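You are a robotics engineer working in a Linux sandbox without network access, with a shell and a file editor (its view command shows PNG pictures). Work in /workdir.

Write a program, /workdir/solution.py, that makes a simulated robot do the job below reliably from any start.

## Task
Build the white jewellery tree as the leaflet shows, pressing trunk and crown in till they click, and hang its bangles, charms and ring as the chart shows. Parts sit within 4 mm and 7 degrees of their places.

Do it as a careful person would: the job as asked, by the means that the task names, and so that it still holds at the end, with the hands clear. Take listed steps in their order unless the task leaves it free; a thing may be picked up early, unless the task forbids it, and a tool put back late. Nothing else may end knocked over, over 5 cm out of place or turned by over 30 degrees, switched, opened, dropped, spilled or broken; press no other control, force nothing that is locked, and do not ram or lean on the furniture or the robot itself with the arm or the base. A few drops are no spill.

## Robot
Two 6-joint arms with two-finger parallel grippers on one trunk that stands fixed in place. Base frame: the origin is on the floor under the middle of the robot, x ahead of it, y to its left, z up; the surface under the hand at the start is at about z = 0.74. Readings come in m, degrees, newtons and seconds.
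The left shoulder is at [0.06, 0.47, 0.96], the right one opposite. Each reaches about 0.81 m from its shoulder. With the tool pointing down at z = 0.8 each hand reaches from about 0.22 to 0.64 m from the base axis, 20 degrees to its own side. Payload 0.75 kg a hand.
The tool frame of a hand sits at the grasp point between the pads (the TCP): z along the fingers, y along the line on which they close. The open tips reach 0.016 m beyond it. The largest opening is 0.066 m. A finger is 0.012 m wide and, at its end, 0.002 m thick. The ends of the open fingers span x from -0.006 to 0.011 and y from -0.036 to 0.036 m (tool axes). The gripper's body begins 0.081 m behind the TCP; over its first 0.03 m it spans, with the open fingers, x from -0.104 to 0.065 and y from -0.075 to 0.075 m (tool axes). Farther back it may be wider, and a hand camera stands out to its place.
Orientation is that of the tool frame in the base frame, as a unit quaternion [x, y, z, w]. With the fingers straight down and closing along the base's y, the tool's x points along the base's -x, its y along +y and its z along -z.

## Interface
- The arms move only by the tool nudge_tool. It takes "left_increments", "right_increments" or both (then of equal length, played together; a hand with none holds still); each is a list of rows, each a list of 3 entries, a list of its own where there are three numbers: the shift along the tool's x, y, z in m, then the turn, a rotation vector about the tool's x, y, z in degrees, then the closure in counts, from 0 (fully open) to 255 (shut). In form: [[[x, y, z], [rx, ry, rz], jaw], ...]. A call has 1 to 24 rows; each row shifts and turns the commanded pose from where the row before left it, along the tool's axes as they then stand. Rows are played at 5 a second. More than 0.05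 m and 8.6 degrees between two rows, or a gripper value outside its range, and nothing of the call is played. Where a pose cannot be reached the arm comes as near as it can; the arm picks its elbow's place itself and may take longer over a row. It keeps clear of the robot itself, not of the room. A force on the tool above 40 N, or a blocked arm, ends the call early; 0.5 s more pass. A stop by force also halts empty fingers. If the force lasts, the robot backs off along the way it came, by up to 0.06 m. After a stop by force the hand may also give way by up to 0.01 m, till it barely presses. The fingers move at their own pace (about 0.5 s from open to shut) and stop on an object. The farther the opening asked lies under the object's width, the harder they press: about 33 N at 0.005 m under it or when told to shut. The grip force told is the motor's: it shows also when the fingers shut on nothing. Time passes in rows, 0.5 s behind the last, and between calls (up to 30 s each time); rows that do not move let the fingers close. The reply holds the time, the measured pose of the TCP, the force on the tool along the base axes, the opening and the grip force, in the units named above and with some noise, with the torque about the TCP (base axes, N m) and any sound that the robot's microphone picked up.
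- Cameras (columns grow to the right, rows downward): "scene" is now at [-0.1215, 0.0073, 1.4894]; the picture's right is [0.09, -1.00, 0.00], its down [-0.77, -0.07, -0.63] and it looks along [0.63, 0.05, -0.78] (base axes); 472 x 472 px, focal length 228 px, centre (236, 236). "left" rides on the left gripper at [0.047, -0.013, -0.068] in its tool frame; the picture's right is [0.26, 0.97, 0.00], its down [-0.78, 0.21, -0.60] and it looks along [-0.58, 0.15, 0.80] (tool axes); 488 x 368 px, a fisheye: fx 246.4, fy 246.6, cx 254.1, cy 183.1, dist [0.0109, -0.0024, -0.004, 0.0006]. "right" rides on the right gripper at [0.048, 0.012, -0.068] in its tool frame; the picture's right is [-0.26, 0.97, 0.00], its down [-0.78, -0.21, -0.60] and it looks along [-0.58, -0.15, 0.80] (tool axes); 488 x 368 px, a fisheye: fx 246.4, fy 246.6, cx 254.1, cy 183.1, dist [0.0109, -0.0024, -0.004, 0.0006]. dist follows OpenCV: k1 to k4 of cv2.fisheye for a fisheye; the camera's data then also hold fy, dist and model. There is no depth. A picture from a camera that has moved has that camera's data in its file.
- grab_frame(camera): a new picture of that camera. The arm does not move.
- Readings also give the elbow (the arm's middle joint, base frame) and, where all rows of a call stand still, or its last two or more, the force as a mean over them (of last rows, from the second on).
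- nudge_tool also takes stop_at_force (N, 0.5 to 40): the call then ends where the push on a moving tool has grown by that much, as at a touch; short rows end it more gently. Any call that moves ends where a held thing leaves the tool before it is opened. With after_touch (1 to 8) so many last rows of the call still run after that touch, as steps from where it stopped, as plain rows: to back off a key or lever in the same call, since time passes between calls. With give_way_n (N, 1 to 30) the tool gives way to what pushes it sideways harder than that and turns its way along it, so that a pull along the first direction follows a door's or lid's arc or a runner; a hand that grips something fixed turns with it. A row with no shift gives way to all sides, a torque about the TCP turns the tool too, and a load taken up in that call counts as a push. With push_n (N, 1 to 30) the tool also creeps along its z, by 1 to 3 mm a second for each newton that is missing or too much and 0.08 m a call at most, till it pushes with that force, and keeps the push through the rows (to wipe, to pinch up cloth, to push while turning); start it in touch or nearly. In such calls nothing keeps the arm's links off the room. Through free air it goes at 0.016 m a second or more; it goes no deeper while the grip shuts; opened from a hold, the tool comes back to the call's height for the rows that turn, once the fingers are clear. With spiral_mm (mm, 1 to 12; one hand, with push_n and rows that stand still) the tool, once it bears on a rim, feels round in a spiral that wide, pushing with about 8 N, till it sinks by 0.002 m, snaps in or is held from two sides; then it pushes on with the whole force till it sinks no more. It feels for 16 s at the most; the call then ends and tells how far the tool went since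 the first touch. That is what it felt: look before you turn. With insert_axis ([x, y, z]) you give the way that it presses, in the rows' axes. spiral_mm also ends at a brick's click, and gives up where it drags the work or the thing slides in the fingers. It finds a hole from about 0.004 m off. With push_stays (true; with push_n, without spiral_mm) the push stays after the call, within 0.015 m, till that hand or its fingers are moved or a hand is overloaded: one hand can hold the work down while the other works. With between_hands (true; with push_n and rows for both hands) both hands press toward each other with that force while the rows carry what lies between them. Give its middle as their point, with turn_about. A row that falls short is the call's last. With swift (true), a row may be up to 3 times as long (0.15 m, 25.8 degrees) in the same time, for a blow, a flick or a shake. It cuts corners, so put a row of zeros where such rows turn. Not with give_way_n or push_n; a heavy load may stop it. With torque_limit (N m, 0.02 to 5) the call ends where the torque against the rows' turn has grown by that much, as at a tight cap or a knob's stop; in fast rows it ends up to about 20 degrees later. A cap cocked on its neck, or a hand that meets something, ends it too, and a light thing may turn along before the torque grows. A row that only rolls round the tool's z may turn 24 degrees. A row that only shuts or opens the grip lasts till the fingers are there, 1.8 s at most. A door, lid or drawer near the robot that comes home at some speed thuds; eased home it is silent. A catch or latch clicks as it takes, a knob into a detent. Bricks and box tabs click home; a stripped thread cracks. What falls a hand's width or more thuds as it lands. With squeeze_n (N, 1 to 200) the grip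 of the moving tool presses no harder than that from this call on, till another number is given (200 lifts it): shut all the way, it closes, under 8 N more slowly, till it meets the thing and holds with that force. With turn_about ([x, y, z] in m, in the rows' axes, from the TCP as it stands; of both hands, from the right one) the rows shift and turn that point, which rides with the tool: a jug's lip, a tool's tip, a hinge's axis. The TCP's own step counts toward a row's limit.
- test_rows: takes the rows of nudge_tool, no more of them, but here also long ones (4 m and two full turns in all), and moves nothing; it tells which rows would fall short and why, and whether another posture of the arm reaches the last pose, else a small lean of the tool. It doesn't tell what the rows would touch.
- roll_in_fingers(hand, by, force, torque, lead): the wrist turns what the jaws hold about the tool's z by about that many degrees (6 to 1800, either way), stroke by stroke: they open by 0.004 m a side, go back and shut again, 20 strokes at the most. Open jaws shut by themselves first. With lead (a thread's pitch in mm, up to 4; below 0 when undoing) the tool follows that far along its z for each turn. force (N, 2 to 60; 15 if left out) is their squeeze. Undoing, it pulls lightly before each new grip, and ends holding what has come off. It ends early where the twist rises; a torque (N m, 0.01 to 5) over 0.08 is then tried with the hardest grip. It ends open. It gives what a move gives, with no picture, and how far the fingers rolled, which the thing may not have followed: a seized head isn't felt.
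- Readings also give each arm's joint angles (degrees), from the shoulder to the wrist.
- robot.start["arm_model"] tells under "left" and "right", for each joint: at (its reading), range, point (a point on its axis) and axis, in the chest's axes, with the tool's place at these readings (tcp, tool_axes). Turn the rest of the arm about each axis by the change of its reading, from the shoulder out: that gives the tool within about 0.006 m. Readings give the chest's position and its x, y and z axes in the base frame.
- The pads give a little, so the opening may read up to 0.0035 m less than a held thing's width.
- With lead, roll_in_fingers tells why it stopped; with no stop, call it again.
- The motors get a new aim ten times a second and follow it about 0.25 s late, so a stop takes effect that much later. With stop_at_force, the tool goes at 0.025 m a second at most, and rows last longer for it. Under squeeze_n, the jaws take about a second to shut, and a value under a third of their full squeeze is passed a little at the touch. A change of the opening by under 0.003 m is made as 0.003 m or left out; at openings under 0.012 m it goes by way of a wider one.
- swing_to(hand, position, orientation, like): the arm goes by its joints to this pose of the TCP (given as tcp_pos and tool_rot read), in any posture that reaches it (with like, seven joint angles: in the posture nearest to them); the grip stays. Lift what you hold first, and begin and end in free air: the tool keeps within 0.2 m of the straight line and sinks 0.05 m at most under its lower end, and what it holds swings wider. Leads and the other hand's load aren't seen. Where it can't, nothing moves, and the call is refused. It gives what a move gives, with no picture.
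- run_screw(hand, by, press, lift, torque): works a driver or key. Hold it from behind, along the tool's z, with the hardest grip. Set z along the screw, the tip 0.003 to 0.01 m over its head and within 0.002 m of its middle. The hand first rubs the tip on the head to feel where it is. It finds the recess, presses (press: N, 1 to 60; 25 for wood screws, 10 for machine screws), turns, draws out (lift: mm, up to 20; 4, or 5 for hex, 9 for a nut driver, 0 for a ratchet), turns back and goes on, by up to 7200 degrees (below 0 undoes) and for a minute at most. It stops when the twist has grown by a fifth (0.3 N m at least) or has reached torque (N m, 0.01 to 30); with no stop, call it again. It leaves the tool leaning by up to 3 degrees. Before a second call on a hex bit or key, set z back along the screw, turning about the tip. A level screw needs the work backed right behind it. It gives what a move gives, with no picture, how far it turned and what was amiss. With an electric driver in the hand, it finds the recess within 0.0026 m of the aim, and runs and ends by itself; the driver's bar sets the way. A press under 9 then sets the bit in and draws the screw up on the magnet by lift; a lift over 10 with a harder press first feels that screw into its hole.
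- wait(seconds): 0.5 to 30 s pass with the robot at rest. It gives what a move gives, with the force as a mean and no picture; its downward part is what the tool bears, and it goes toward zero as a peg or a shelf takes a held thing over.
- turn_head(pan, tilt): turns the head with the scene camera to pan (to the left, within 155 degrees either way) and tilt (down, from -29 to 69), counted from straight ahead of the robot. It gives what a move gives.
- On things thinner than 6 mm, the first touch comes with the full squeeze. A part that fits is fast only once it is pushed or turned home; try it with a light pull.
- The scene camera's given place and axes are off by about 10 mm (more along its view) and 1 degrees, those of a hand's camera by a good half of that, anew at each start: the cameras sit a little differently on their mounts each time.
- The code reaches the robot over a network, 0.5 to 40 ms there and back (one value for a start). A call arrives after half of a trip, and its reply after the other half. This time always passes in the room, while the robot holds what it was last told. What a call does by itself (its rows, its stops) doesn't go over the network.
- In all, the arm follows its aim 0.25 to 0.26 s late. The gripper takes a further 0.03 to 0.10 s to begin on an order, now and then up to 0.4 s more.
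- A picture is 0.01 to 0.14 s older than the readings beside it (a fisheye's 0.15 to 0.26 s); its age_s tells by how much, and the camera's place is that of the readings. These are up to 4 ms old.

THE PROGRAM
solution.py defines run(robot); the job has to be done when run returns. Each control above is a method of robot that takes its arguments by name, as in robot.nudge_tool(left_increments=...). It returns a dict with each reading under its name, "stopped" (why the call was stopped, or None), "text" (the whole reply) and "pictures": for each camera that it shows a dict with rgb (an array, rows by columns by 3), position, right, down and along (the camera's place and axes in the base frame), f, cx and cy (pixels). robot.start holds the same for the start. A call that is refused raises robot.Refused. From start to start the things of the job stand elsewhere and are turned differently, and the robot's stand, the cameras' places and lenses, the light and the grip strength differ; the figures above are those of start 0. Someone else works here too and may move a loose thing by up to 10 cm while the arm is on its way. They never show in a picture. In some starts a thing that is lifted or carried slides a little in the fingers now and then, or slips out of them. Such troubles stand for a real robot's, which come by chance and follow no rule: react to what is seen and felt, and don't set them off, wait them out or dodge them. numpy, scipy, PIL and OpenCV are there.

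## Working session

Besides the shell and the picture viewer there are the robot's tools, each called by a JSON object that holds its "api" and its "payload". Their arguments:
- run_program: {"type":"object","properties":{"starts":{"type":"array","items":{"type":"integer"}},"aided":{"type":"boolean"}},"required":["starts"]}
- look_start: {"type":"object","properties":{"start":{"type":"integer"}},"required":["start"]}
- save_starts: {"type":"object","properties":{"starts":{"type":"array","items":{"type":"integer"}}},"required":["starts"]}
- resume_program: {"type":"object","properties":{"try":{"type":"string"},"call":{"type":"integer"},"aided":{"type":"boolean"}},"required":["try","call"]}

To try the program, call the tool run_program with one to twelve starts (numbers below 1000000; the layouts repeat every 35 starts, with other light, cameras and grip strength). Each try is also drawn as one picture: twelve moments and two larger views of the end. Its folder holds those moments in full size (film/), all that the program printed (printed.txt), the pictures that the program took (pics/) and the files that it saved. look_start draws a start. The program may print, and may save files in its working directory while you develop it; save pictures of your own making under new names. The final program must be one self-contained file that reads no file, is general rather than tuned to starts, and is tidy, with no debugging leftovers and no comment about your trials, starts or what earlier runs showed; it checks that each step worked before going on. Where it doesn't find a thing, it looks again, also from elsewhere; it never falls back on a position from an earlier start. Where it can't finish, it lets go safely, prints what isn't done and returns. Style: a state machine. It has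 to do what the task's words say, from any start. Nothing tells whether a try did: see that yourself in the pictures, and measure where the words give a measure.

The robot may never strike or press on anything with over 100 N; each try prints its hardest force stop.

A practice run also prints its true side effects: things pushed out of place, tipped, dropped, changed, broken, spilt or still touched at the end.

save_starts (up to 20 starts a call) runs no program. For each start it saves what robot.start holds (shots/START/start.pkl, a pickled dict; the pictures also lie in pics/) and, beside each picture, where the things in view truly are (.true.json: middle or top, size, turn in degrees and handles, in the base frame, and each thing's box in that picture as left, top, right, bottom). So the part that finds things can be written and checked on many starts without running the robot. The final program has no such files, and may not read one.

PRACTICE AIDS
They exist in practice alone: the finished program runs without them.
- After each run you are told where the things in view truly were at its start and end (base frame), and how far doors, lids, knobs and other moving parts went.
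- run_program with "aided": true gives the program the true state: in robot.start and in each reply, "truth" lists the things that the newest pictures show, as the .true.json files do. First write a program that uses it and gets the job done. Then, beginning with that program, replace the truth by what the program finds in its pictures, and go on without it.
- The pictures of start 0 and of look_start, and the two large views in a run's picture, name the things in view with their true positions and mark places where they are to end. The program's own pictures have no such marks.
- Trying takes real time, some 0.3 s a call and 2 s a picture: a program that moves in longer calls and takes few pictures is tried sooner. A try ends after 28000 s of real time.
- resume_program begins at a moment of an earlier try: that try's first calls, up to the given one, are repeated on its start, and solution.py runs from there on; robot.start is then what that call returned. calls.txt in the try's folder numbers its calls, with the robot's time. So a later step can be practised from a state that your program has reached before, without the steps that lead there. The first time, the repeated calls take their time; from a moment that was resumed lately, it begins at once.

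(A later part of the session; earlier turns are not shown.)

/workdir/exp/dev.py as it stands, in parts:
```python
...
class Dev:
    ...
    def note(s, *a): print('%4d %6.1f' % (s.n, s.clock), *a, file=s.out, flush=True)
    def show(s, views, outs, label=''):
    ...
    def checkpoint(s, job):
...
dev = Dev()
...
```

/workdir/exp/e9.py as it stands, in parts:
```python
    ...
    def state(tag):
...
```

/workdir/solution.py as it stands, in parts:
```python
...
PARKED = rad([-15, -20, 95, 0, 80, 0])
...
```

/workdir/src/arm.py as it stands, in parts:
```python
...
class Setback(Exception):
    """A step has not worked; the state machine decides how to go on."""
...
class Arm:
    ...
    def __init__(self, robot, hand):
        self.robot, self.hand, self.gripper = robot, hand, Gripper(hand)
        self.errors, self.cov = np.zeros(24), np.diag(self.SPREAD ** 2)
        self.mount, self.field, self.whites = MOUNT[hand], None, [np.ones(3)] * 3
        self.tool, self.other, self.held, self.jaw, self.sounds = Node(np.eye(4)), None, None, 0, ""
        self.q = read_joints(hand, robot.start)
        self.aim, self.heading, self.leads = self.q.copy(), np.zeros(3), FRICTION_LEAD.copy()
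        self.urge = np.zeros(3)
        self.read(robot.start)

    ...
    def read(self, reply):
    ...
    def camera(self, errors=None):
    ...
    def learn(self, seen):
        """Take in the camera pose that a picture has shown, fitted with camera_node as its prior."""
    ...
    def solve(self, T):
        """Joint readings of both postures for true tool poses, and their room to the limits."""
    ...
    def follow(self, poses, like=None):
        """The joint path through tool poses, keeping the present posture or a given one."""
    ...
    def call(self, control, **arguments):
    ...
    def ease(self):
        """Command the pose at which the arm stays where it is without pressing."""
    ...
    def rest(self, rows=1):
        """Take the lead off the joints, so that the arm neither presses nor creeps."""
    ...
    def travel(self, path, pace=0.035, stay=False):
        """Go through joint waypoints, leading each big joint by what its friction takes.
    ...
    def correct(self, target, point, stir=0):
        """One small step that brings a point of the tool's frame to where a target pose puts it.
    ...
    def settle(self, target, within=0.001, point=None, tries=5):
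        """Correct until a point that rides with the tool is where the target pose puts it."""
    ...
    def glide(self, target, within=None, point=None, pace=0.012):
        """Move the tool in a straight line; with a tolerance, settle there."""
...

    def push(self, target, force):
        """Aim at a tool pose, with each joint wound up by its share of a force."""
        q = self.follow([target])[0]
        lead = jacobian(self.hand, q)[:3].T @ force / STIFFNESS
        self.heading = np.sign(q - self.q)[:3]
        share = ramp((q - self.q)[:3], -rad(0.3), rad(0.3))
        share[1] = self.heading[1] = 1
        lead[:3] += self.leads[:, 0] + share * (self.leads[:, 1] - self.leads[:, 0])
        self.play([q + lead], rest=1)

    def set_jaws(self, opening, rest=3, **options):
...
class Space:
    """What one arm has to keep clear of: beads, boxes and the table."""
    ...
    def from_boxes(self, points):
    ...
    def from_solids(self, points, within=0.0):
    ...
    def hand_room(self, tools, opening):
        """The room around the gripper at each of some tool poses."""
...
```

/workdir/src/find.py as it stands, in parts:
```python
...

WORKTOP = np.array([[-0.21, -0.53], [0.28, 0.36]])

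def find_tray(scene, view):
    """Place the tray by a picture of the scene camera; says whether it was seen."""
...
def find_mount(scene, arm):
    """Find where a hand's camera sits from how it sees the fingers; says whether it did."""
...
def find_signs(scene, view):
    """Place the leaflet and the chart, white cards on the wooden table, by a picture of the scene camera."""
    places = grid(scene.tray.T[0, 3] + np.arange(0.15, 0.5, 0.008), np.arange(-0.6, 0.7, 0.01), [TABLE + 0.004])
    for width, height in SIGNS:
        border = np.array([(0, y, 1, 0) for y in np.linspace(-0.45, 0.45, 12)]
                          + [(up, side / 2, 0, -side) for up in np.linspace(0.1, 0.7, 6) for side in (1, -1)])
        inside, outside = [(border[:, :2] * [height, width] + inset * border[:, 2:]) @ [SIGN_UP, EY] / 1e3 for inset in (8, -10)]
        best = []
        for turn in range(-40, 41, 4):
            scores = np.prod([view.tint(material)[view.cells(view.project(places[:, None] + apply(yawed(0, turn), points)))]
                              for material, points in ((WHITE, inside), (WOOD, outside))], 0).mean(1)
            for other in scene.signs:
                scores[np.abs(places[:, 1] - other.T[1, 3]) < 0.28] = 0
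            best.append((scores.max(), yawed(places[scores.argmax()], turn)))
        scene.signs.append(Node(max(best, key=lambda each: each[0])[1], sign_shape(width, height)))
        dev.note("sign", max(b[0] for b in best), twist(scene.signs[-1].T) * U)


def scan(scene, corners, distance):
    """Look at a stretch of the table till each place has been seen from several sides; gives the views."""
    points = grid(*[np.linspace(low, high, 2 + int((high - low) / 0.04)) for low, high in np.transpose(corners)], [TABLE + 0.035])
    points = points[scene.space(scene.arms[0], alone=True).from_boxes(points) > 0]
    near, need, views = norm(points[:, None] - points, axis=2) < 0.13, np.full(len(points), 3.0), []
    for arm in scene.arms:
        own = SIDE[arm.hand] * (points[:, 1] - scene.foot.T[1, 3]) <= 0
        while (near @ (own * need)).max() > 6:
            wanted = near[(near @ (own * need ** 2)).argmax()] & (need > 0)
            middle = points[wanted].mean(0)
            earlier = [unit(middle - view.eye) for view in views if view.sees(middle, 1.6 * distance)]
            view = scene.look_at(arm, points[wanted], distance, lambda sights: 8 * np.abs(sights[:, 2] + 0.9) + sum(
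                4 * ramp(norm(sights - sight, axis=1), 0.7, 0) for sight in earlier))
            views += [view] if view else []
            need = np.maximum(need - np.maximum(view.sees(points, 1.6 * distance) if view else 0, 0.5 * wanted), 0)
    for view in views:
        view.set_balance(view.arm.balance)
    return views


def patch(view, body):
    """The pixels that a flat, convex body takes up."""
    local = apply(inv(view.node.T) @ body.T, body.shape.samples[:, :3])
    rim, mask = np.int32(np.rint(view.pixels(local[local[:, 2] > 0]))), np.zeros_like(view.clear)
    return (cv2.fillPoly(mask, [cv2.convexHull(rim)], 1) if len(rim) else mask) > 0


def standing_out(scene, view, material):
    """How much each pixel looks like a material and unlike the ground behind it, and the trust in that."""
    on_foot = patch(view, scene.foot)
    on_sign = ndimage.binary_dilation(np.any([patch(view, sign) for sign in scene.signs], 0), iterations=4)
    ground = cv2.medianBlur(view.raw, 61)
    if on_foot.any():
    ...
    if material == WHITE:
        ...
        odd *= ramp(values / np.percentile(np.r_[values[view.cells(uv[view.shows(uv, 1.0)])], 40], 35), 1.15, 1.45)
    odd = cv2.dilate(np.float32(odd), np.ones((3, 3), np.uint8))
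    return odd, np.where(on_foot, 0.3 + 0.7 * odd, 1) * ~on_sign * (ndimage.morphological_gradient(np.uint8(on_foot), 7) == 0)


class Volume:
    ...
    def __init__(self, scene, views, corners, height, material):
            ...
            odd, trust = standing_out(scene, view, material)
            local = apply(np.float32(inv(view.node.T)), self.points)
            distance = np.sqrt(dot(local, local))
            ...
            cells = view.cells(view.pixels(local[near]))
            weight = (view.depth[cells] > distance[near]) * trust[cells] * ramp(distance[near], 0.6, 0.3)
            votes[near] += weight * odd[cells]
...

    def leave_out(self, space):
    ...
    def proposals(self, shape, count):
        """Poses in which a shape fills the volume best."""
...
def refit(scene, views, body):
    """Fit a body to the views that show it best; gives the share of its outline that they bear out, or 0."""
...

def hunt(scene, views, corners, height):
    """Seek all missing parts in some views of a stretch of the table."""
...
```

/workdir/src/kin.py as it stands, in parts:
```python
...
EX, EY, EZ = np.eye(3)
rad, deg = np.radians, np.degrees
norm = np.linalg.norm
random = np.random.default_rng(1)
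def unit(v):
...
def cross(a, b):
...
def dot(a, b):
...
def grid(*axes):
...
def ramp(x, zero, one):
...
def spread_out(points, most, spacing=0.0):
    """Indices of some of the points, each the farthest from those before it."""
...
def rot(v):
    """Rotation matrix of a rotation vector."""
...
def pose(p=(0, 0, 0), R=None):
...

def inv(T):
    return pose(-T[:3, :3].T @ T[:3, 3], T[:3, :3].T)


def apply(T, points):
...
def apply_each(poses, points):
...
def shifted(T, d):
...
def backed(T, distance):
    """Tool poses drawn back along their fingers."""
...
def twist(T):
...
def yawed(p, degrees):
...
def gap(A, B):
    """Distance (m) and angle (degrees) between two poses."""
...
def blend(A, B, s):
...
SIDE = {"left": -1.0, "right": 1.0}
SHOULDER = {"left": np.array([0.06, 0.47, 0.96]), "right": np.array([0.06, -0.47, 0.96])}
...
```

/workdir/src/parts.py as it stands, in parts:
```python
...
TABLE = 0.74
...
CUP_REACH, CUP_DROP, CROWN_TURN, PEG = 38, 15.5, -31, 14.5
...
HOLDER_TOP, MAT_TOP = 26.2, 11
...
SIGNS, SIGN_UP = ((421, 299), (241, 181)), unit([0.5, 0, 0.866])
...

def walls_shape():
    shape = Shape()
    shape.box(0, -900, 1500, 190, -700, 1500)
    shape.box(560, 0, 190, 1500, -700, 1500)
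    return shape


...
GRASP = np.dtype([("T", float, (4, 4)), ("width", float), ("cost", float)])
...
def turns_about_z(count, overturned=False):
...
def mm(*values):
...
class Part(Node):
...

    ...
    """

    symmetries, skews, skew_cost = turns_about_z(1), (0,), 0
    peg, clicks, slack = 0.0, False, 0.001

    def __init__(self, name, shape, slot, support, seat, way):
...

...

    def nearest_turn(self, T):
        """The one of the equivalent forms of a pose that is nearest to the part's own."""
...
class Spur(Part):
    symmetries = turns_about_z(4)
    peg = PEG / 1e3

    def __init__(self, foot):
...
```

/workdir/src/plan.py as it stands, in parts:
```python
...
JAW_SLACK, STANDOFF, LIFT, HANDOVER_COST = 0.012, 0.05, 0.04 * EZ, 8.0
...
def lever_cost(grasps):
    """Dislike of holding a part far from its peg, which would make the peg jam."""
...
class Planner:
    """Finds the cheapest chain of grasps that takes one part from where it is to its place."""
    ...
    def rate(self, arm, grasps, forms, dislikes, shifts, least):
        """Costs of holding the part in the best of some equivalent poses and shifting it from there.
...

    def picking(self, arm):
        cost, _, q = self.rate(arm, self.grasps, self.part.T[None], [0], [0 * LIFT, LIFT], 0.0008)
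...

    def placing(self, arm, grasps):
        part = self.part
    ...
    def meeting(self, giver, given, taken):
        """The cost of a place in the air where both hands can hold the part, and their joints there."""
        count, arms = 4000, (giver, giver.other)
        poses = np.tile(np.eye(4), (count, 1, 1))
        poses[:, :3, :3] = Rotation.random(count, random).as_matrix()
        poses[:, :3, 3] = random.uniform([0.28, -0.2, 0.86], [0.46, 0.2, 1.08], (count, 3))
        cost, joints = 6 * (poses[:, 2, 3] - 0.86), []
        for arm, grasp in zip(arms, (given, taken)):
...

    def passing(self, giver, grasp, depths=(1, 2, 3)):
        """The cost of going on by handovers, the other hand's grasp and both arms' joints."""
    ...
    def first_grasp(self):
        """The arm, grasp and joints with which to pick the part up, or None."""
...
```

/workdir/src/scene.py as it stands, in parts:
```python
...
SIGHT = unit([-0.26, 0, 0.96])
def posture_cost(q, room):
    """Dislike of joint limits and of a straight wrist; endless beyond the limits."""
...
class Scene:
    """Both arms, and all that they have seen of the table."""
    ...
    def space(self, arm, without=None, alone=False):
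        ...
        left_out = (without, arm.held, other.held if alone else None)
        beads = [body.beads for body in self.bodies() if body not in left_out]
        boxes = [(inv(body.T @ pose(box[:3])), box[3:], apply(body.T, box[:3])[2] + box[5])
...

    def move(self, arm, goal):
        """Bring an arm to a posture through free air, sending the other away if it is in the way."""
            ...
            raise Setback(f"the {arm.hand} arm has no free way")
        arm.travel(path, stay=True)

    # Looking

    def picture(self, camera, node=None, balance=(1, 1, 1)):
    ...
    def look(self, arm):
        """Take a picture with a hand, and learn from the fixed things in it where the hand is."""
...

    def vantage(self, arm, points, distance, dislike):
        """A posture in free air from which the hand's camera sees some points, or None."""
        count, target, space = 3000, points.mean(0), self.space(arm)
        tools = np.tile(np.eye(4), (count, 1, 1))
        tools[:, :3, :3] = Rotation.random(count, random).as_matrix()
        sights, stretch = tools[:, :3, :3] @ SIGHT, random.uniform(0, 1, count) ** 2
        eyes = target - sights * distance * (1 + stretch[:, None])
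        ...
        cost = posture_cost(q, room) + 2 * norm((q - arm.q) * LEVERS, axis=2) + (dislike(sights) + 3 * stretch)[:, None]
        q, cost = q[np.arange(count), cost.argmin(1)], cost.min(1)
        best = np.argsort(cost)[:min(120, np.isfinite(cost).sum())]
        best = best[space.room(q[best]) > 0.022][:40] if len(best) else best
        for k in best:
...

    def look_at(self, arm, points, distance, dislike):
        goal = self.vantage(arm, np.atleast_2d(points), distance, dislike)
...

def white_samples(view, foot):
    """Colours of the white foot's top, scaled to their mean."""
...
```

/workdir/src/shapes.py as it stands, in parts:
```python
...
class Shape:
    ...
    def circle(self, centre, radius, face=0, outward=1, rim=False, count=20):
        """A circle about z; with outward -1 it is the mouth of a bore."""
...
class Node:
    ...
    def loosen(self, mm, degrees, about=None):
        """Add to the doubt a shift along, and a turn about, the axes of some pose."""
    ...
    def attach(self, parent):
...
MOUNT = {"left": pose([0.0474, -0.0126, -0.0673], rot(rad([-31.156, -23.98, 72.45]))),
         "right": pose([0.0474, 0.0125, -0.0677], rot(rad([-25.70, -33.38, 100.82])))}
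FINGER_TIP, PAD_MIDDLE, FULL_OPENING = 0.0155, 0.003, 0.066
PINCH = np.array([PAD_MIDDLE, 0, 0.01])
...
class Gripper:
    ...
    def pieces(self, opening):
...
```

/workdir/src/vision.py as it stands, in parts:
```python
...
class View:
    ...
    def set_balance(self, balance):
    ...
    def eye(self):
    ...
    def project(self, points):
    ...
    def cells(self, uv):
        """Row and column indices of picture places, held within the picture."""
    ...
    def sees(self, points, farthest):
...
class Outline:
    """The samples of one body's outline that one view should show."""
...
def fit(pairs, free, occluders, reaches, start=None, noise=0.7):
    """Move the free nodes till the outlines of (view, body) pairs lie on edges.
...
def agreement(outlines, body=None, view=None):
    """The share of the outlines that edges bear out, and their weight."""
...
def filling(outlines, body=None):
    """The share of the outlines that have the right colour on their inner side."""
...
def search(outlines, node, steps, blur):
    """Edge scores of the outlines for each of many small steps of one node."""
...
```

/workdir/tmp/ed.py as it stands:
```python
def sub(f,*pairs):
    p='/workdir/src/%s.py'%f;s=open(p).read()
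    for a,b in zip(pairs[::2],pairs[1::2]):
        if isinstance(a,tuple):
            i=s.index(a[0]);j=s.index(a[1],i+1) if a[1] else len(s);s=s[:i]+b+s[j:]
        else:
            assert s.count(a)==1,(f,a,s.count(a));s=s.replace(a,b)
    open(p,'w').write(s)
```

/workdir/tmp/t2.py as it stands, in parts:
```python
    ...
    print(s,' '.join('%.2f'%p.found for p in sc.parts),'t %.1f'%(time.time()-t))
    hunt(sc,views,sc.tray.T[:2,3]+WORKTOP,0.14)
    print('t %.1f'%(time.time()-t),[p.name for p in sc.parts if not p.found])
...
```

```bash
cd /workdir && cp -r src tmp/src_ctx5 && cat > tmp/e.py <<'E'
exec(open('tmp/ed.py').read())
sub('find','WORKTOP = np.array([[-0.21, -0.53], [0.28, 0.36]])','WORKTOP = np.array([[-0.21, -0.53, 0], [0.28, 0.36, 0.1]])',
('def scan(','def patch('),'''def scan(scene, box, distance):
    """Look into a box till each place in it has been seen from several sides; gives the views."""
    (x, y, z), arms = np.transpose(box), [arm for arm in scene.arms if not arm.held]
    points = grid(*[np.linspace(low, high, 2 + int((high - low) / 0.04)) for low, high in (x, y)], np.arange(*z, 0.12) + 0.035)
    points = points[scene.solids().from_boxes(points) > 0]
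    near, need, views = norm(points[:, None] - points, axis=2) < 0.13, np.full(len(points), 3.0), []
    for arm in arms:
        own = (SIDE[arm.hand] * (points[:, 1] - scene.foot.T[1, 3]) <= 0) | (len(arms) == 1)
        while (near @ (own * need)).max() > 6:
            wanted = near[(near @ (own * need ** 2)).argmax()] & (need > 0)
            view = scene.look_anew(arm, points[wanted], distance, views, height=0.11)
            views += [view] if view else []
            need = np.maximum(need - np.maximum(view.sees(points, 1.6 * distance) if view else 0, 0.5 * wanted), 0)
    for view in views:
        view.set_balance(view.arm.balance)
    return views


''',
('def standing_out','    ground = cv2'),'''def trust(scene, view, on_foot):
    """How far each pixel can speak of a missing part: not where it shows something known."""
    known = np.uint8(np.any([patch(view, sign) for sign in scene.signs], 0))
    known[view.cells(view.project(apply(scene.foot.T, scene.foot.shape.samples[:, :3])))] = 1
    known = cv2.dilate(known, np.ones((7, 7), np.uint8))
    beads = scene.solids().beads
    sizes = beads[:, 3] * view.focal[0] / norm(beads[:, :3] - view.eye, axis=1)
    for (u, v), size in zip(np.rint(view.project(beads[:, :3])), sizes):
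        cv2.circle(known, (int(u), int(v)), int(size + 2.5), 1, -1)
    return np.where(on_foot, 0.3, 1) * (known == 0)


def standing_out(scene, view, on_foot, material):
    """How much each pixel looks like a material and unlike the ground behind it."""
''',
('    odd = cv2.dilate(np.float32(odd)','            local = apply(np.float32'),'''    return cv2.dilate(np.float32(odd), np.ones((3, 3), np.uint8))


class Volume:
    """How well many views agree that each place in and around a box holds some material."""

    CELL = 0.003

    def __init__(self, scene, views, box, material):
        self.low = np.maximum(box[0] - 0.045, [-9, -9, TABLE - 0.006])
        axes = [np.arange(low, high + 0.045, self.CELL, np.float32) for low, high in zip(self.low, box[1])]
        self.points = grid(*axes[::-1])[:, ::-1]
        votes, voters = np.zeros((2, len(self.points)), np.float32)
        for view in views:
            on_foot = patch(view, scene.foot)
            odd, say = standing_out(scene, view, on_foot, material), trust(scene, view, on_foot)
            say = np.maximum(say, odd * (say > 0))
''','* trust[cells] *','* say[cells] *',
('def hunt',None),'''def hunt(scene, views, box):
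    """Seek all missing parts in some views of a box."""
    volumes = {}
    for (material, _), alike in itertools.groupby([part for part in scene.parts if not part.found],
                                                  lambda part: (part.shape.material, type(part))):
        if material not in volumes:
            volumes = {material: Volume(scene, views, box, material)}
        volume, finds = volumes[material], []
        volume.leave_out(scene.solids())
        dev.volumes = getattr(dev, "volumes", [])[-5:] + [volume.values.max(0)]
        for part in alike:
            for T in volume.proposals(part.shape, 5):
                part.parent, part.local = None, T
                part.doubt(0, 0).loosen(2, 4)
                finds.append((refit(scene, views, part), part, part.local, part.cov))
                dev.note("proposal", part.name, (part.middle - scene.tray.T[:3, 3]) * 1e3, part.T[:3, 2], "%.2f" % finds[-1][0])
        for share, part, T, cov in sorted(finds, key=lambda find: -find[0]):
            if share and not part.found:
                part.local, part.cov = T, cov
                part.found = np.mean(scene.solids().from_solids(part.beads[:, :3]) < 0) < 0.2
                dev.note("FOUND", part.name, part.found, "%.2f" % share, (part.middle - scene.tray.T[:3, 3]) * 1e3, part.T[:3, 2])


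def examine(scene, part):
    """Look at a part closely from three sides, and note whether it is there."""
    views, points = [], part.beads[spread_out(part.beads[:, :3], 12), :3]
    arms = sorted([arm for arm in scene.arms if not arm.held], key=lambda arm: norm(SHOULDER[arm.hand] - part.middle))
    for arm in np.repeat(arms, 3):
        view = len(views) < 3 and scene.look_anew(arm, points, 0.15, views)
        views += [view] if view else []
    part.doubt(0, 0).loosen(2.5, 4)
    part.found = bool(views) and refit(scene, views, part) > 0.38
    return part.found
''')
sub('scene','''    def move(self''','''    def solids(self):
        """The space that all known things take up, without the robot."""
        return self.space(self.arms[0], alone=True)

    def move(self''',
'beads = [body.beads for body in self.bodies() if body not in left_out]','beads = [body.beads for body in self.bodies() if body not in left_out]',
'''        arm.travel(path, stay=True)

''','''        arm.way_out = []
        arm.travel(path, stay=True)

''',
'def vantage(self, arm, points, distance, dislike):','def vantage(self, arm, points, distance, dislike, height=0.0):',
'''        q, cost = q[np.arange(count), cost.argmin(1)], cost.min(1)
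''','''        q, cost = q[np.arange(count), cost.argmin(1)], cost.min(1)
        cost[apply_each(tools, np.vstack(arm.gripper.pieces(FULL_OPENING)))[..., 2].min(1) < TABLE + height] = np.inf
''',
'best = best[space.room(q[best]) > 0.022]','best = best[space.room(q[best], FULL_OPENING) > 0.022]',
('    def look_at','def white_samples'),'''    def take_post(self, arm, *wishes):
        """Bring a hand to a vantage and open it; says whether there was one."""
        goal = self.vantage(arm, *wishes)
        if goal is not None:
            self.move(arm, goal)
            if arm.jaw:
                arm.set_jaws(FULL_OPENING)
        return goal is not None

    def look_anew(self, arm, points, distance, views, height=0.0):
        """A view down on some points from another side than earlier views had, or None."""
        middle = points.mean(0)
        earlier = [unit(middle - view.eye) for view in views if view.sees(middle, 2 * distance)]

        def dislike(sights):
            return 8 * np.abs(sights[:, 2] + 0.9) + sum(4 * ramp(norm(sights - old, axis=1), 0.7, 0) for old in earlier)

        return self.look(arm) if self.take_post(arm, points, distance, dislike, height) else None

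    def watch(self, part, *arms, beside=(), starts=()):
        """Fit a part, and others beside it, to new pictures; says how well they bear it out."""
        views, parent = [self.look(arm) for arm in arms], part.parent
        for view in views:
            if view.arm.held is part:
                part.attach(view.node)
        bodies = [part, *beside]
        share = locate(list(itertools.product(views, bodies)), bodies + [view.node for view in views],
                       self.bodies(), 0.3, 8, starts, stray=4)
        for view in views if share else ():
            view.arm.learn(view.node)
        part.attach(parent)
        part.expected = None
        return share


def locate(pairs, free, occluders, least_share, least_weight, starts=(), stray=1):
    """Fit nodes, searching within the doubt of the first; gives the share of it that edges bear out.

    Where that fits poorly, the first node may stray by so many times its doubt, if it gains well by that.
    If it is not seen, the share is 0 and the nodes stay as they were.
    """
    node, saved, doubt = free[0], [each.local for each in free], free[0].cov
    outlines = [o for o in (Outline(view, body, occluders) for view, body in pairs) if len(o.uv)]
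    if not outlines:
        return 0.0
    slopes = np.vstack([o.slopes(node) for o in outlines])
    blur, results = np.sqrt(np.mean(dot(slopes @ doubt, slopes))), []
    for scale in sorted({1, stray}):
        steps = [np.zeros(6), *starts]
        if scale > 1 and max(result[1] for result in results) > 0.6:
            break
        if blur * scale > 3:
            guesses = 1.3 * scale * random.multivariate_normal(np.zeros(6), doubt, 3000)
            steps += list(guesses[np.argsort(-search(outlines, node, guesses, 4))[:4]])
        for step in steps:
            node.cov = doubt * scale ** 2
            fitted, cov = fit(pairs, free, occluders, (12, 8, 4, 2.5) if blur * scale > 2 else (6, 3), step)
            share, weight = agreement(fitted, node if node.shape else None)
            share *= weight > least_weight
            results.append((share - 0.12 * (scale > 1), share, cov, [each.local for each in free]))
            dev.tried = (dev.tried if len(results) > 1 else []) + [(results[-1][0], fitted, weight, scale)]
            for each, local in zip(free, saved):
                each.local, node.cov = local, doubt
            if share > 0.7 and not len(starts):
                break
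    merit, share, cov, poses = max(results, key=lambda result: result[0])
    dev.best = max(dev.tried, key=lambda t: t[0])
    dev.note("locate", getattr(node, "name", "camera"), "blur %.1f share %.2f w %.0f fill %.2f" % (blur, share, dev.best[2], filling(dev.best[1], node if node.shape else None)), merit > least_share, "STRAY from %.2f" % results[0][1] if dev.best[3] > 1 else "", twist(inv(saved[0]) @ poses[0]) * U, np.sqrt(np.diag(cov))[:6] * U)
    dev.show(list(dict.fromkeys(v for v, _ in pairs))[-2:], dev.best[1], getattr(node, "name", "camera"))
    if merit <= least_share:
        return 0.0
    for k, each in enumerate(free):
        each.local, each.cov = poses[k], cov[6 * k:6 * k + 6, 6 * k:6 * k + 6]
    return share


''')
sub('arm','''        self.urge = np.zeros(3)
        self.read(robot.start)''','''        self.urge, self.way_out = np.zeros(3), []
        self.read(robot.start)''',
'''    def push(self''','''    def withdraw(self):
        """Go through the tool poses that lead from close quarters back into free air."""
        while self.way_out:
            self.glide(self.way_out.pop(0), pace=0.007)
            if not self.way_out:
                self.rest()

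    def push(self''')
sub('parts','''    shape.box(560, 0, 190, 1500, -700, 1500)
''','''    shape.box(560, 0, 190, 1500, -700, 1500)
    shape.box(80, 850, 300, 400, 0, 70)
''','def walls_shape():\n','def surroundings_shape():\n    """The walls, and the stretch of the table where other things stand."""\n',
'''    peg, clicks, slack = 0.0, False, 0.001
''','''    peg, clicks, hides_turn, slack = 0.0, False, False, 0.001
''','''    symmetries = turns_about_z(4)
    peg = PEG / 1e3
''','''    symmetries = turns_about_z(4)
    peg, hides_turn = PEG / 1e3, True
''')
sub('scene','walls_shape','surroundings_shape')
sub('plan',('    def picking','    def placing'),'''    def lifts(self):
        """The shifts that take the part into the air: straight up, or off the branch on which it hangs."""
        part = self.part
        for other in self.scene.parts:
            if not (part.peg or other.peg) and other.support.placed:
                offset = (part.T - other.goal)[:3, 3] @ other.support.T[:3, :3]
                if norm(other.way[1:] - offset, axis=1).min() < 7 * other.slack:
                    ahead = other.way[norm(other.way, axis=1) > norm(offset)]
                    return list((ahead[::-1] - offset) @ other.support.T[:3, :3].T)
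        return [LIFT]

    def picking(self, arm):
        cost, _, q = self.rate(arm, self.grasps, self.part.T[None], [0], [0 * LIFT] + self.lifts(), 0.0008)
        return cost + self.part.stands * lever_cost(self.grasps), q

''',
'''        poses = np.tile(np.eye(4), (count, 1, 1))
        poses[:, :3, :3] = Rotation.random(count, random).as_matrix()
        poses[:, :3, 3] = random.uniform([0.28, -0.2, 0.86], [0.46, 0.2, 1.08], (count, 3))
''','''        poses = random_poses(count, [0.28, -0.2, 0.86], [0.46, 0.2, 1.08])
''',
'''    def passing(self''','''    def resting_place(self, arm):
        """Joints that hold the part, as flat as can be, a lift's height over a free place on the mat, or None."""
        tools = self.scene.tray.T @ random_poses(6000, mm(-130, -330, 0), mm(100, 330, 0))
        hand, load = arm.gripper.beads(arm.opening + JAW_SLACK), self.scene.space(arm).load
        beads = np.vstack([hand[::4], load[::2]])
        tools[:, 2, 3] = TABLE + MAT_TOP / 1e3 + 0.004 + LIFT[2] - (tools[:, 2, :3] @ beads[:, :3].T - beads[:, 3]).min(1)
        q, room = arm.solve(np.array([tools, shifted(tools, -LIFT)]))
        cost = (posture_cost(q, room).max(0) + 200 * apply_each(tools, load[None, :, :3].mean(1))[..., 2]).ravel()
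        q = q[0].reshape(-1, 6)[np.argsort(cost)[:min(300, np.isfinite(cost).sum())]]
        return next(iter(q[self.scene.space(arm).room(q) > 0.028]), None)

    def passing(self''')
sub('scene','''        tools = np.tile(np.eye(4), (count, 1, 1))
        tools[:, :3, :3] = Rotation.random(count, random).as_matrix()
''','''        tools = random_poses(count)
''')
sub('kin','def inv(T):','''def random_poses(count, low=0.0, high=0.0):
    poses = np.tile(np.eye(4), (count, 1, 1))
    poses[:, :3, :3] = Rotation.random(count, random).as_matrix()
    poses[:, :3, 3] = random.uniform(low, high, (count, 3))
    return poses


def inv(T):''')
E
python3 tmp/e.py; cat > src/job.py <<'E'


# ---------------------------------------------------------------- the job

State = enum.Enum("State", "BEGIN SURVEY CHOOSE FIND PICK INSPECT HAND_OVER BRING INSERT PRESS HANG RELEASE "
                           "VERIFY RECOVER SET_DOWN REVIEW FINISH END")
MOST_SETBACKS, MOST_HANDOVERS, MOST_REVIEWS = 8, 6, 3


class Job:
    """The state machine. Each state is a method that gives the next state or raises a Setback."""

    def __init__(self, robot):
        self.scene, self.state, self.failed = Scene(robot), State.BEGIN, None
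        self.part = self.grasp = self.turn = self.closing = self.last_place = None
        self.setbacks = self.handovers = self.reviews = 0
        self.shunned, self.abandoned = [], []

    def run(self):
        while self.state is not State.END:
            dev.checkpoint(self)
            try:
                self.state = getattr(self, self.state.name.lower())()
            except Setback as setback:
                print(f"{self.state.name.lower()}: {setback}")
                dev.note("SETBACK", self.state.name, setback)
                self.setbacks += 1
                self.failed = self.failed if self.state is State.RECOVER else self.state
                self.state = State.RECOVER if self.setbacks < 2 * MOST_SETBACKS else State.END
        undone = [part.name for part in self.scene.parts if not part.placed]
        print("Not in place: " + ", ".join(undone) if undone else "The tree is built and hung.")

    # Getting to know the table

    def begin(self):
        scene = self.scene
        for arm in scene.arms:
            arm.ease()
            arm.travel([PARKED], stay=True)
        view = scene.picture("scene")
        if not find_tray(scene, view):
            scene.arms[0].call(scene.robot.turn_head, pan=(0, 15, -15)[self.setbacks % 3], tilt=50)
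            raise Setback("the tray is not in sight")
        dev.note("tray", scene.tray.T[:3, 3] * 1e3)
        view.set_balance(np.median(white_samples(view, scene.foot) + [np.ones(3)], 0))
        find_signs(scene, view)
        for arm in scene.arms:
            arm.travel([rad([0, 8 - 4 * self.setbacks, 90, 0, 92, 0])], stay=True)
            if not find_mount(scene, arm):
                raise Setback(f"the {arm.hand} camera does not show its fingers")
            dev.note("mount", twist(inv(MOUNT[arm.hand]) @ arm.mount) * U)
        for part in scene.parts:
            part.found = part.presume_in_slot(scene.tray)
        return State.SURVEY

    def survey(self):
        scene = self.scene
        box = scene.tray.T[:3, 3] + WORKTOP
        views = scan(scene, box, 0.26)
        dev.note("views", len(views), [arm.balance for arm in scene.arms])
        for sign in scene.signs:
            refit(scene, views, sign.doubt((20, 12, 0), (0, 0, 7)))
        for part in scene.parts:
            if not part.placed:
                part.found = part.presume_in_slot(scene.tray) and refit(scene, views, part) > 0
        hunt(scene, views, box)
        if self.part and not self.part.found:
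            raise Setback(f"the {self.part.name} is nowhere to be seen")
        return State.FIND if self.part else State.CHOOSE

    # One part after the other

    def choose(self):
        scene = self.scene
        self.setbacks, self.shunned, self.grasp, self.last_place = 0, [], None, None
        self.part = next((part for part in scene.parts if not part.placed and part not in self.abandoned
                          and (part.support is scene.foot or part.support.placed)), None)
        if self.part is None:
            return State.REVIEW if self.reviews < MOST_REVIEWS else State.FINISH
        return State.PICK if self.part.found and self.part.parent is scene.tray else State.FIND

    def find(self):
        scene, part, arm = self.scene, self.part, self.holder
        place, self.last_place = part.middle if part.found else self.last_place, None
        if not (part.found and examine(scene, part)) and place is not None:
            box = np.array([place - 0.09, place + 0.09] if arm else [np.r_[place[:2] - 0.13, TABLE], place + mm(130, 130, 30)])
            hunt(scene, scan(scene, box, 0.2), box)
            part.found = part.found and examine(scene, part)
        if not arm:
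            return State.PICK if part.found else State.SURVEY
        if not part.found:
            part.parent, part.local, part.found = arm.tool, inv(self.grasp["T"]), True
            return State.SET_DOWN
        self.note_hold(arm)
        return State.INSPECT

    def pick(self):
        planner, self.handovers = self.planner(0.0004 * min(self.setbacks, 4)), 0
        choice, lifts, socketed = planner.first_grasp(), planner.lifts(), self.part.stands
        if choice is None:
            raise Setback(f"no hand can take the {self.part.name}")
        dev.note("plan", choice[0].hand, dev.cost)
        self.take(*choice)
        arm, start = self.holder, self.holder.tool.T
        arm.way_out = [shifted(start, lift) for lift in lifts]
        arm.withdraw()
        dev.note("rose", (arm.tool.T - start)[:3, 3] * 1e3, arm.reply[arm.hand + "_contact_force"])
        return State.INSPECT

    def inspect(self):
        arm = self.holder
        self.check_hold(arm, slip=2)
        planner = self.planner(0.003)
        if self.part.hides_turn:
            self.show_peg(planner)
        cost = planner.placing(arm, self.held_grasp())[0][0]
        dev.note("place cost", cost)
        return State.BRING if cost < 25 + 5 * max(self.handovers - 2, 0) else State.HAND_OVER

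    def hand_over(self):
        scene, giver = self.scene, self.holder
        self.handovers += 1
        cost, grasp, joints = self.planner(0.001).passing(giver, self.held_grasp()[0])
        if not joints or self.handovers > MOST_HANDOVERS:
            return State.SET_DOWN
        dev.note("pass", cost, deg(joints))
        scene.move(giver, joints[0])
        self.check_hold(giver)
        self.take(giver.other, grasp, joints[1])
        self.let_go(giver)
        return State.INSPECT

    def bring(self):
        scene, part, arm = self.scene, self.part, self.holder
        cost, form, q = self.planner(0.003).placing(arm, self.held_grasp())
        self.turn = inv(part.goal) @ form[0]
        first = self.tool_for(part.way[0])
        scene.move(arm, arm.follow([blend(self.tool_for(part.way[-1]), first, s) for s in (0.3, 0.6, 1)], q[0])[-1])
        own = unit((part.goal[:3, 3] - arm.camera()[:3, 3])[:2])
        stops = part.goal[:3, 3] + part.way @ part.support.T[:3, :3].T + 0.004 * EZ
        points = np.vstack([np.resize(stops, (12, 3)), part.beads[spread_out(part.beads[:, :3], 8), :3]])
        scene.take_post(arm.other, points, 0.11 if part.peg else 0.15,
                        lambda sights: 5 * np.abs(sights[:, :2] @ own) + 6 * np.abs(sights[:, 2] + 0.45))
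        return State.INSERT if part.peg else State.HANG

    def insert(self):
        part, arm = self.part, self.holder
        arm.sounds, arm.way_out, heights, tip = "", [arm.tool.T], [], -part.peg * EZ
        for _ in range(26):
            self.check_hold(arm, arm.other, beside=[part.support])
            *aside, height = self.offset()
            depth, tilt = part.peg - height, gap(part.T, part.goal @ self.turn)[1]
            dev.note("at", self.offset() * 1e3, "tilt %.1f" % tilt, arm.reply[arm.hand + "_contact_force"][2], arm.urge[1])
            heights = heights + [height] if depth > -0.001 else []
            balks = sum(earlier - height < 0.0008 for earlier in heights[:-1])
            if norm(aside) < 0.003 and height < (0.009 if part.clicks else 0.001 + 0.0005 * min(balks, 3)):
                return State.PRESS if part.clicks else State.RELEASE
            if balks > 6:
                break
            if depth < -0.006 or norm(aside) > 0.003 or depth < 0.001 and (norm(aside) > 0.002 or tilt > 3):
                arm.settle(self.tool_for((part.peg + 0.0035) * EZ), 0.0013, apply(part.T, tip))
            else:
                stir = (0.0013 + 0.0003 * min(balks, 3)) * (0.0002 < depth < 0.003 or balks > 0)
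                aim = self.tool_for((height - (0.002 if depth < 0.003 else 0.003)) * EZ, (0, 0, 0, 3, -3, 6, -6)[balks])
                arm.correct(aim, apply(part.local, tip), stir)
        raise Setback(f"the {part.name} does not go in")

    def press(self):
        part, arm = self.part, self.holder
        for force in range(2, 36, 4):
            if "snap" in arm.sounds or "click" in arm.sounds:
                return State.RELEASE
            arm.push(self.tool_for(max(self.offset()[2] - 0.004, 0) * EZ), -min(force, 30) * part.support.T[:3, 2])
            dev.note("pushed", force, self.offset() * 1e3, arm.reply[arm.hand + "_contact_force"], arm.opening)
        raise Setback(f"the {part.name} does not click")

    def hang(self):
        part, arm = self.part, self.holder
        for k, offset in enumerate(part.way):
            self.check_hold(arm, arm.other, beside=[part.support])
            dev.note("at", self.offset() * 1e3)
            if k or norm(self.offset() - offset) > part.slack:
                arm.way_out.insert(0, arm.tool.T)
                within = min(part.slack, 0.002) if k == len(part.way) - 1 else part.slack
                arm.glide(self.tool_for(offset), within, part.T[:3, 3], pace=0.007)
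        return State.RELEASE

    def release(self):
        part, arm = self.part, self.holder
        arm.rest()
        part.attach(part.support)
        self.let_go(arm)
        part.local = part.seat @ self.turn
        return State.VERIFY

    def verify(self):
        scene, part = self.scene, self.part
        part.doubt(*((1.5, 3) if part.peg else (4, 8)))
        if not scene.watch(part, *scene.arms) or not part.sits():
            examine(scene, part)
        dev.note("VERIFY", part.name, part.found, part.sits(), self.offset() * 1e3, twist(inv(part.nearest_turn(part.goal)) @ part.T) * U)
        part.placed = part.found and part.sits()
        if not part.placed:
            self.last_place = part.middle
            raise Setback(f"the {part.name} does not sit in its place")
        return State.CHOOSE

    # When something has gone wrong, and at the end

    def recover(self):
        part, holder = self.part, self.holder
        if holder:
            holder.rest(3)
            if holder.opening < 0.3 * self.grasp["width"] - 0.0005:
                holder.held, part.found, self.last_place = None, False, part.middle
        for arm in self.scene.arms:
            if arm.jaw == 255 and not arm.held:
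                arm.set_jaws(arm.opening + JAW_SLACK)
            arm.withdraw()
        if self.grasp is not None and self.failed in (State.PICK, State.HAND_OVER, State.INSERT, State.PRESS):
            self.shunned.append(self.grasp["T"])
        spent = self.setbacks >= MOST_SETBACKS
        if part is None:
            return State.FINISH if spent else self.failed
        if self.holder:
            if spent or self.setbacks % 4 == 0:
                return State.SET_DOWN if spent else State.HAND_OVER
            return State.FIND if self.failed is State.INSPECT else State.INSPECT
        if spent:
            self.abandoned.append(part)
        return State.CHOOSE if spent else State.FIND

    def set_down(self):
        part, arm = self.part, self.holder
        joints = self.planner(0).resting_place(arm)
        if joints is None:
            raise Setback(f"there is no room to put the {part.name} down")
        self.scene.move(arm, joints)
        arm.way_out = [arm.tool.T]
        arm.glide(shifted(arm.tool.T, -LIFT), pace=0.007)
        part.attach(None)
        self.let_go(arm, shifted(arm.tool.T, LIFT))
        raise Setback(f"the {part.name} had to be put down")

    def review(self):
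        scene, views = self.scene, []
        self.reviews += 1
        for arm, height in itertools.product(scene.arms, (0.05, 0.15, 0.25)):
            points = scene.foot.T[:3, 3] + grid((-0.05, 0.05), SIDE[arm.hand] * mm(0, -70, -140), (height - 0.05, height + 0.05))
            if scene.take_post(arm, points, 0.22, lambda sights: 6 * np.abs(sights[:, 2] + 0.3) - 3 * sights[:, 0]):
                views.append(scene.look(arm))
        amiss = []
        for part in [part for part in scene.parts if part.placed and not part.clicks]:
            if not (refit(scene, views, part.doubt(1.5, 3)) and part.sits()) and not (examine(scene, part) and part.sits()):
                amiss.append(part)
            dev.note("REVIEW", part.name, part.found, part.sits(), twist(inv(part.nearest_turn(part.goal)) @ part.T) * U)
        for part in amiss:
            part.placed = False
            if any(other.placed and other.support is part and other not in amiss for other in scene.parts):
                self.abandoned.append(part)
        return State.CHOOSE if amiss else State.FINISH

    def finish(self):
        for arm in self.scene.arms:
            self.scene.move(arm, PARKED)
        return State.END

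    # Steps that the states share

    @property
    def holder(self):
        return next((arm for arm in self.scene.arms if arm.held), None)

    def planner(self, lenience):
        return Planner(self.scene, self.part, self.shunned, lenience)

    def held_grasp(self):
        return np.array([(inv(self.part.local), self.holder.opening + 0.002, 0)], GRASP)

    def tool_for(self, offset, twisted=0):
        """The tool pose that holds the part at an offset from its place."""
        part = self.part
        return shifted(part.goal @ self.turn @ yawed(0, twisted), part.support.T[:3, :3] @ offset) @ inv(part.local)

    def offset(self):
        """How far the part, or the tip of its peg, is from its place, in the support's axes."""
        part = self.part
        return (apply(part.T, -part.peg * EZ) - apply(part.goal, -part.peg * EZ)) @ part.support.T[:3, :3]

    def note_hold(self, arm):
        self.part.attach(arm.tool)
        arm.held, arm.other.held, arm.way_out, self.closing = self.part, None, [], self.part.local[1, :3]

    def check_hold(self, *arms, beside=(), slip=1):
        """Measure the part in the hand. It turns far more easily about the closing axis than across it."""
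        part, pinch = self.part, self.holder.tool.T @ pose(PINCH)
        part.doubt(0, 0).loosen(slip, (1 + slip / 2, 3 * slip, 1 + slip / 2), pinch)
        part.expected = pinch @ pose(R=rot(cross(part.local[:3, :3] @ self.closing, EY))) @ inv(pinch) @ part.T
        for support in beside:
            support.loosen(0.1, 0.3 * (support is not self.scene.foot), support.T)
        if not self.scene.watch(part, *arms, beside=beside):
            raise Setback(f"the {part.name} is not seen in the hand")
        if np.trace(part.cov[3:, 3:]) < rad(0.7) ** 2:
            self.closing = part.local[1, :3]

    def show_peg(self, planner):
        """Hold the part's peg up to the other hand's camera, to see how it is turned."""
        part, arm = self.part, self.holder
        turn = rot(rad(35) * EY)
        viewer = pose(-0.135 * turn @ SIGHT - turn @ arm.other.mount[:3, 3], turn)
        _, *joints = planner.meeting(arm, self.held_grasp()[0], {"T": viewer})
        if joints[0] is None:
            raise Setback(f"the peg of the {part.name} cannot be shown")
        for each, q in zip((arm, arm.other), joints):
            self.scene.move(each, q)
        arm.other.set_jaws(FULL_OPENING)
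        part.doubt(1.5, (3, 3, 60))
        if not self.scene.watch(part, arm, arm.other, starts=np.outer(rad([-36, -18, 18, 36]), np.r_[0, 0, 0, EZ])):
            raise Setback(f"the peg of the {part.name} is not seen")
        self.note_hold(arm)

    def widest(self, arm, tool, width):
        """The widest opening for which there is room at a grasp."""
        tools, part = np.array([backed(tool, back) for back in (0, 0.015, 0.03)]), self.part
        openings = np.minimum(width + JAW_SLACK + mm(0, 6, 14), FULL_OPENING)
        room = np.array([[space.hand_room(tools, opening).min() for opening in openings]
                         for space in (self.scene.space(arm, part), Space(arm, part.beads, []))])
        return openings[(room >= np.minimum(room[:, :1], 0.008) - 0.0005).all(0)].max()

    def take(self, arm, grasp, q):
        scene, part = self.scene, self.part
        try:
            arm.set_jaws(self.widest(arm, part.T @ grasp["T"], grasp["width"]), rest=0)
            scene.move(arm, arm.follow([backed(part.T @ grasp["T"], back) for back in (0.025, STANDOFF)], q)[-1])
            planned, arm.way_out = part.T @ grasp["T"], [arm.tool.T]
            for back, within in ((0.02, 0.003), (0, 0.0015)):
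                part.loosen(1, 1)
                if not scene.watch(part, arm) or max(np.divide(gap(planned, part.T @ grasp["T"]), (0.007, 10))) > 1:
                    raise Setback(f"the {part.name} is not where it was")
                arm.glide(backed(part.T @ grasp["T"], back), within, pace=0.008)
            arm.set_jaws(0, rest=0)
            arm.rest(4)
            dev.note("grip", arm.hand, arm.opening, grasp["width"], arm.reply[arm.hand + "_grip_force"], apply(grasp["T"], mm(3, 0, 9)) * 1e3)
            if not 0.5 * grasp["width"] - 0.0012 < arm.opening < grasp["width"] + 0.004:
                raise Setback(f"the fingers have missed the {part.name}")
        except Setback:
            self.shunned.append(grasp["T"])
            raise
        self.grasp = grasp
        self.note_hold(arm)

    def let_go(self, arm, clear=None):
        arm.held, arm.way_out = None, [backed(arm.tool.T, STANDOFF) if clear is None else clear]
        arm.set_jaws(self.widest(arm, arm.tool.T, arm.opening + 0.002), rest=2)
        arm.withdraw()


def run(robot):
    Job(robot).run()
E
cat > tmp/e.py <<'E'
exec(open('tmp/ed.py').read())
sub('job',"if self.grasp is not None and self.failed in (State.PICK, State.HAND_OVER, State.INSERT, State.PRESS):","if self.failed in (State.INSERT, State.PRESS, State.HANG):")
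sub('parts','''    def nearest_turn(self''','''    def presume_in_slot(self, tray):
        """Place the part where the kit keeps it; says whether the kit has such a place."""
        if self.slot is not None:
            self.doubt(1, 2).parent, self.local = tray, self.slot
        return self.slot is not None

    def sits(self):
        """Whether it was seen in its place."""
        distance, angle = gap(self.T, self.nearest_turn(self.goal))
        return distance < 0.0035 and (angle < 6 or self.hides_turn) if self.peg else distance < 0.012

    def nearest_turn(self''')
sub('find','''    for width, height in SIGNS:
''','''    scene.signs = []
    for width, height in SIGNS:
''')
E
python3 tmp/e.py; sed -i 's/hunt(sc,views,sc.tray.T\[:2,3\]+WORKTOP,0.14)/hunt(sc,views,sc.tray.T[:3,3]+WORKTOP)/' tmp/t2.py;  python3 tmp/t2.py 7 17; grep FOUND tmp/h{7,17}.txt | cut -c5-7,30-; ./mk.py; cat tmp/l.sh; df -h /workdir | tail -1
```

```text
7 0.00 0.00 0.72 0.00 0.69 0.66 0.76 0.76 0.80 0.65 0.00 0.00 0.51 0.44 0.64 0.47 0.72 0.63 0.58 0.53 t 1.4
t 22.1 []
17 0.00 0.00 0.00 0.00 0.72 0.72 0.78 0.76 0.69 0.68 0.00 0.00 0.47 0.50 0.40 0.44 0.48 0.53 0.56 0.35 t 1.4
t 24.1 ['green ring']
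h7.medium trunk True 0.69 [-155.89   13.48   25.53] [ 0.88 -0.16  0.44]
h7.long trunk True 0.68 [157.51 237.95  24.95] [ 0.47  0.84 -0.27]
h7.crown True 0.75 [-166.06 -223.06   23.48] [-0.97 -0.03 -0.26]
h7.spur True 0.72 [-55.09 -69.68  38.34] [-0.  0.  1.]
h7.green ring True 0.56 [-182.65  -76.59    3.87] [ 0.03  0.07 -1.  ]
h17 long trunk True 0.68 [-28.56 160.52  38.16] [-0.23  0.97  0.01]
h17 medium trunk True 0.63 [-166.25   92.57   20.14] [-0.97 -0.02 -0.23]
h17 short trunk True 0.54 [171.01  68.7   14.86] [-0.22  0.97  0.12]
h17 crown True 0.58 [-131.71 -153.83   22.25] [0.68 0.73 0.05]
h17 spur True 0.45 [175.11 301.28  27.65] [-0.01  0.02  1.  ]
h17 green ring False 0.44 [   3.73 -399.22    2.72] [ 0.04  0.07 -1.  ]
2599 lines
#!/bin/bash
# l.sh RUN [from to] : compact log
f=$(ls -d /workdir/runs/$1*|head -1)/out.txt
if [ -z "$2" ]; then grep -vE "locate .* True|locate camera .* w [0-9]{1,2} |settle|stay|travel|arm_model|stops so far|CHOOSE|===== VERIFY|===== INSPECT|===== BRING" $f | cut -c1-170
else awk -v a=$2 -v b=$3 '($1+0>=a && $1+0<=b) || $1+0==0' $f | grep -vE "arm_model|stay|travel|BEGIN|REPLY \{'stops" | cut -c1-170; fi
/dev/vda        252G  3.8G   78G   5% /
```

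```bash
cd /workdir && sed -i 's/from_solids(part.beads\[:, :3\]) < 0) < 0.2/from_solids(part.beads[:, :3]) < -0.0025) < 0.2/' src/find.py && ./mk.py "stop=job.abandoned or dev.clock>2500"
```

```text
2599 lines
```

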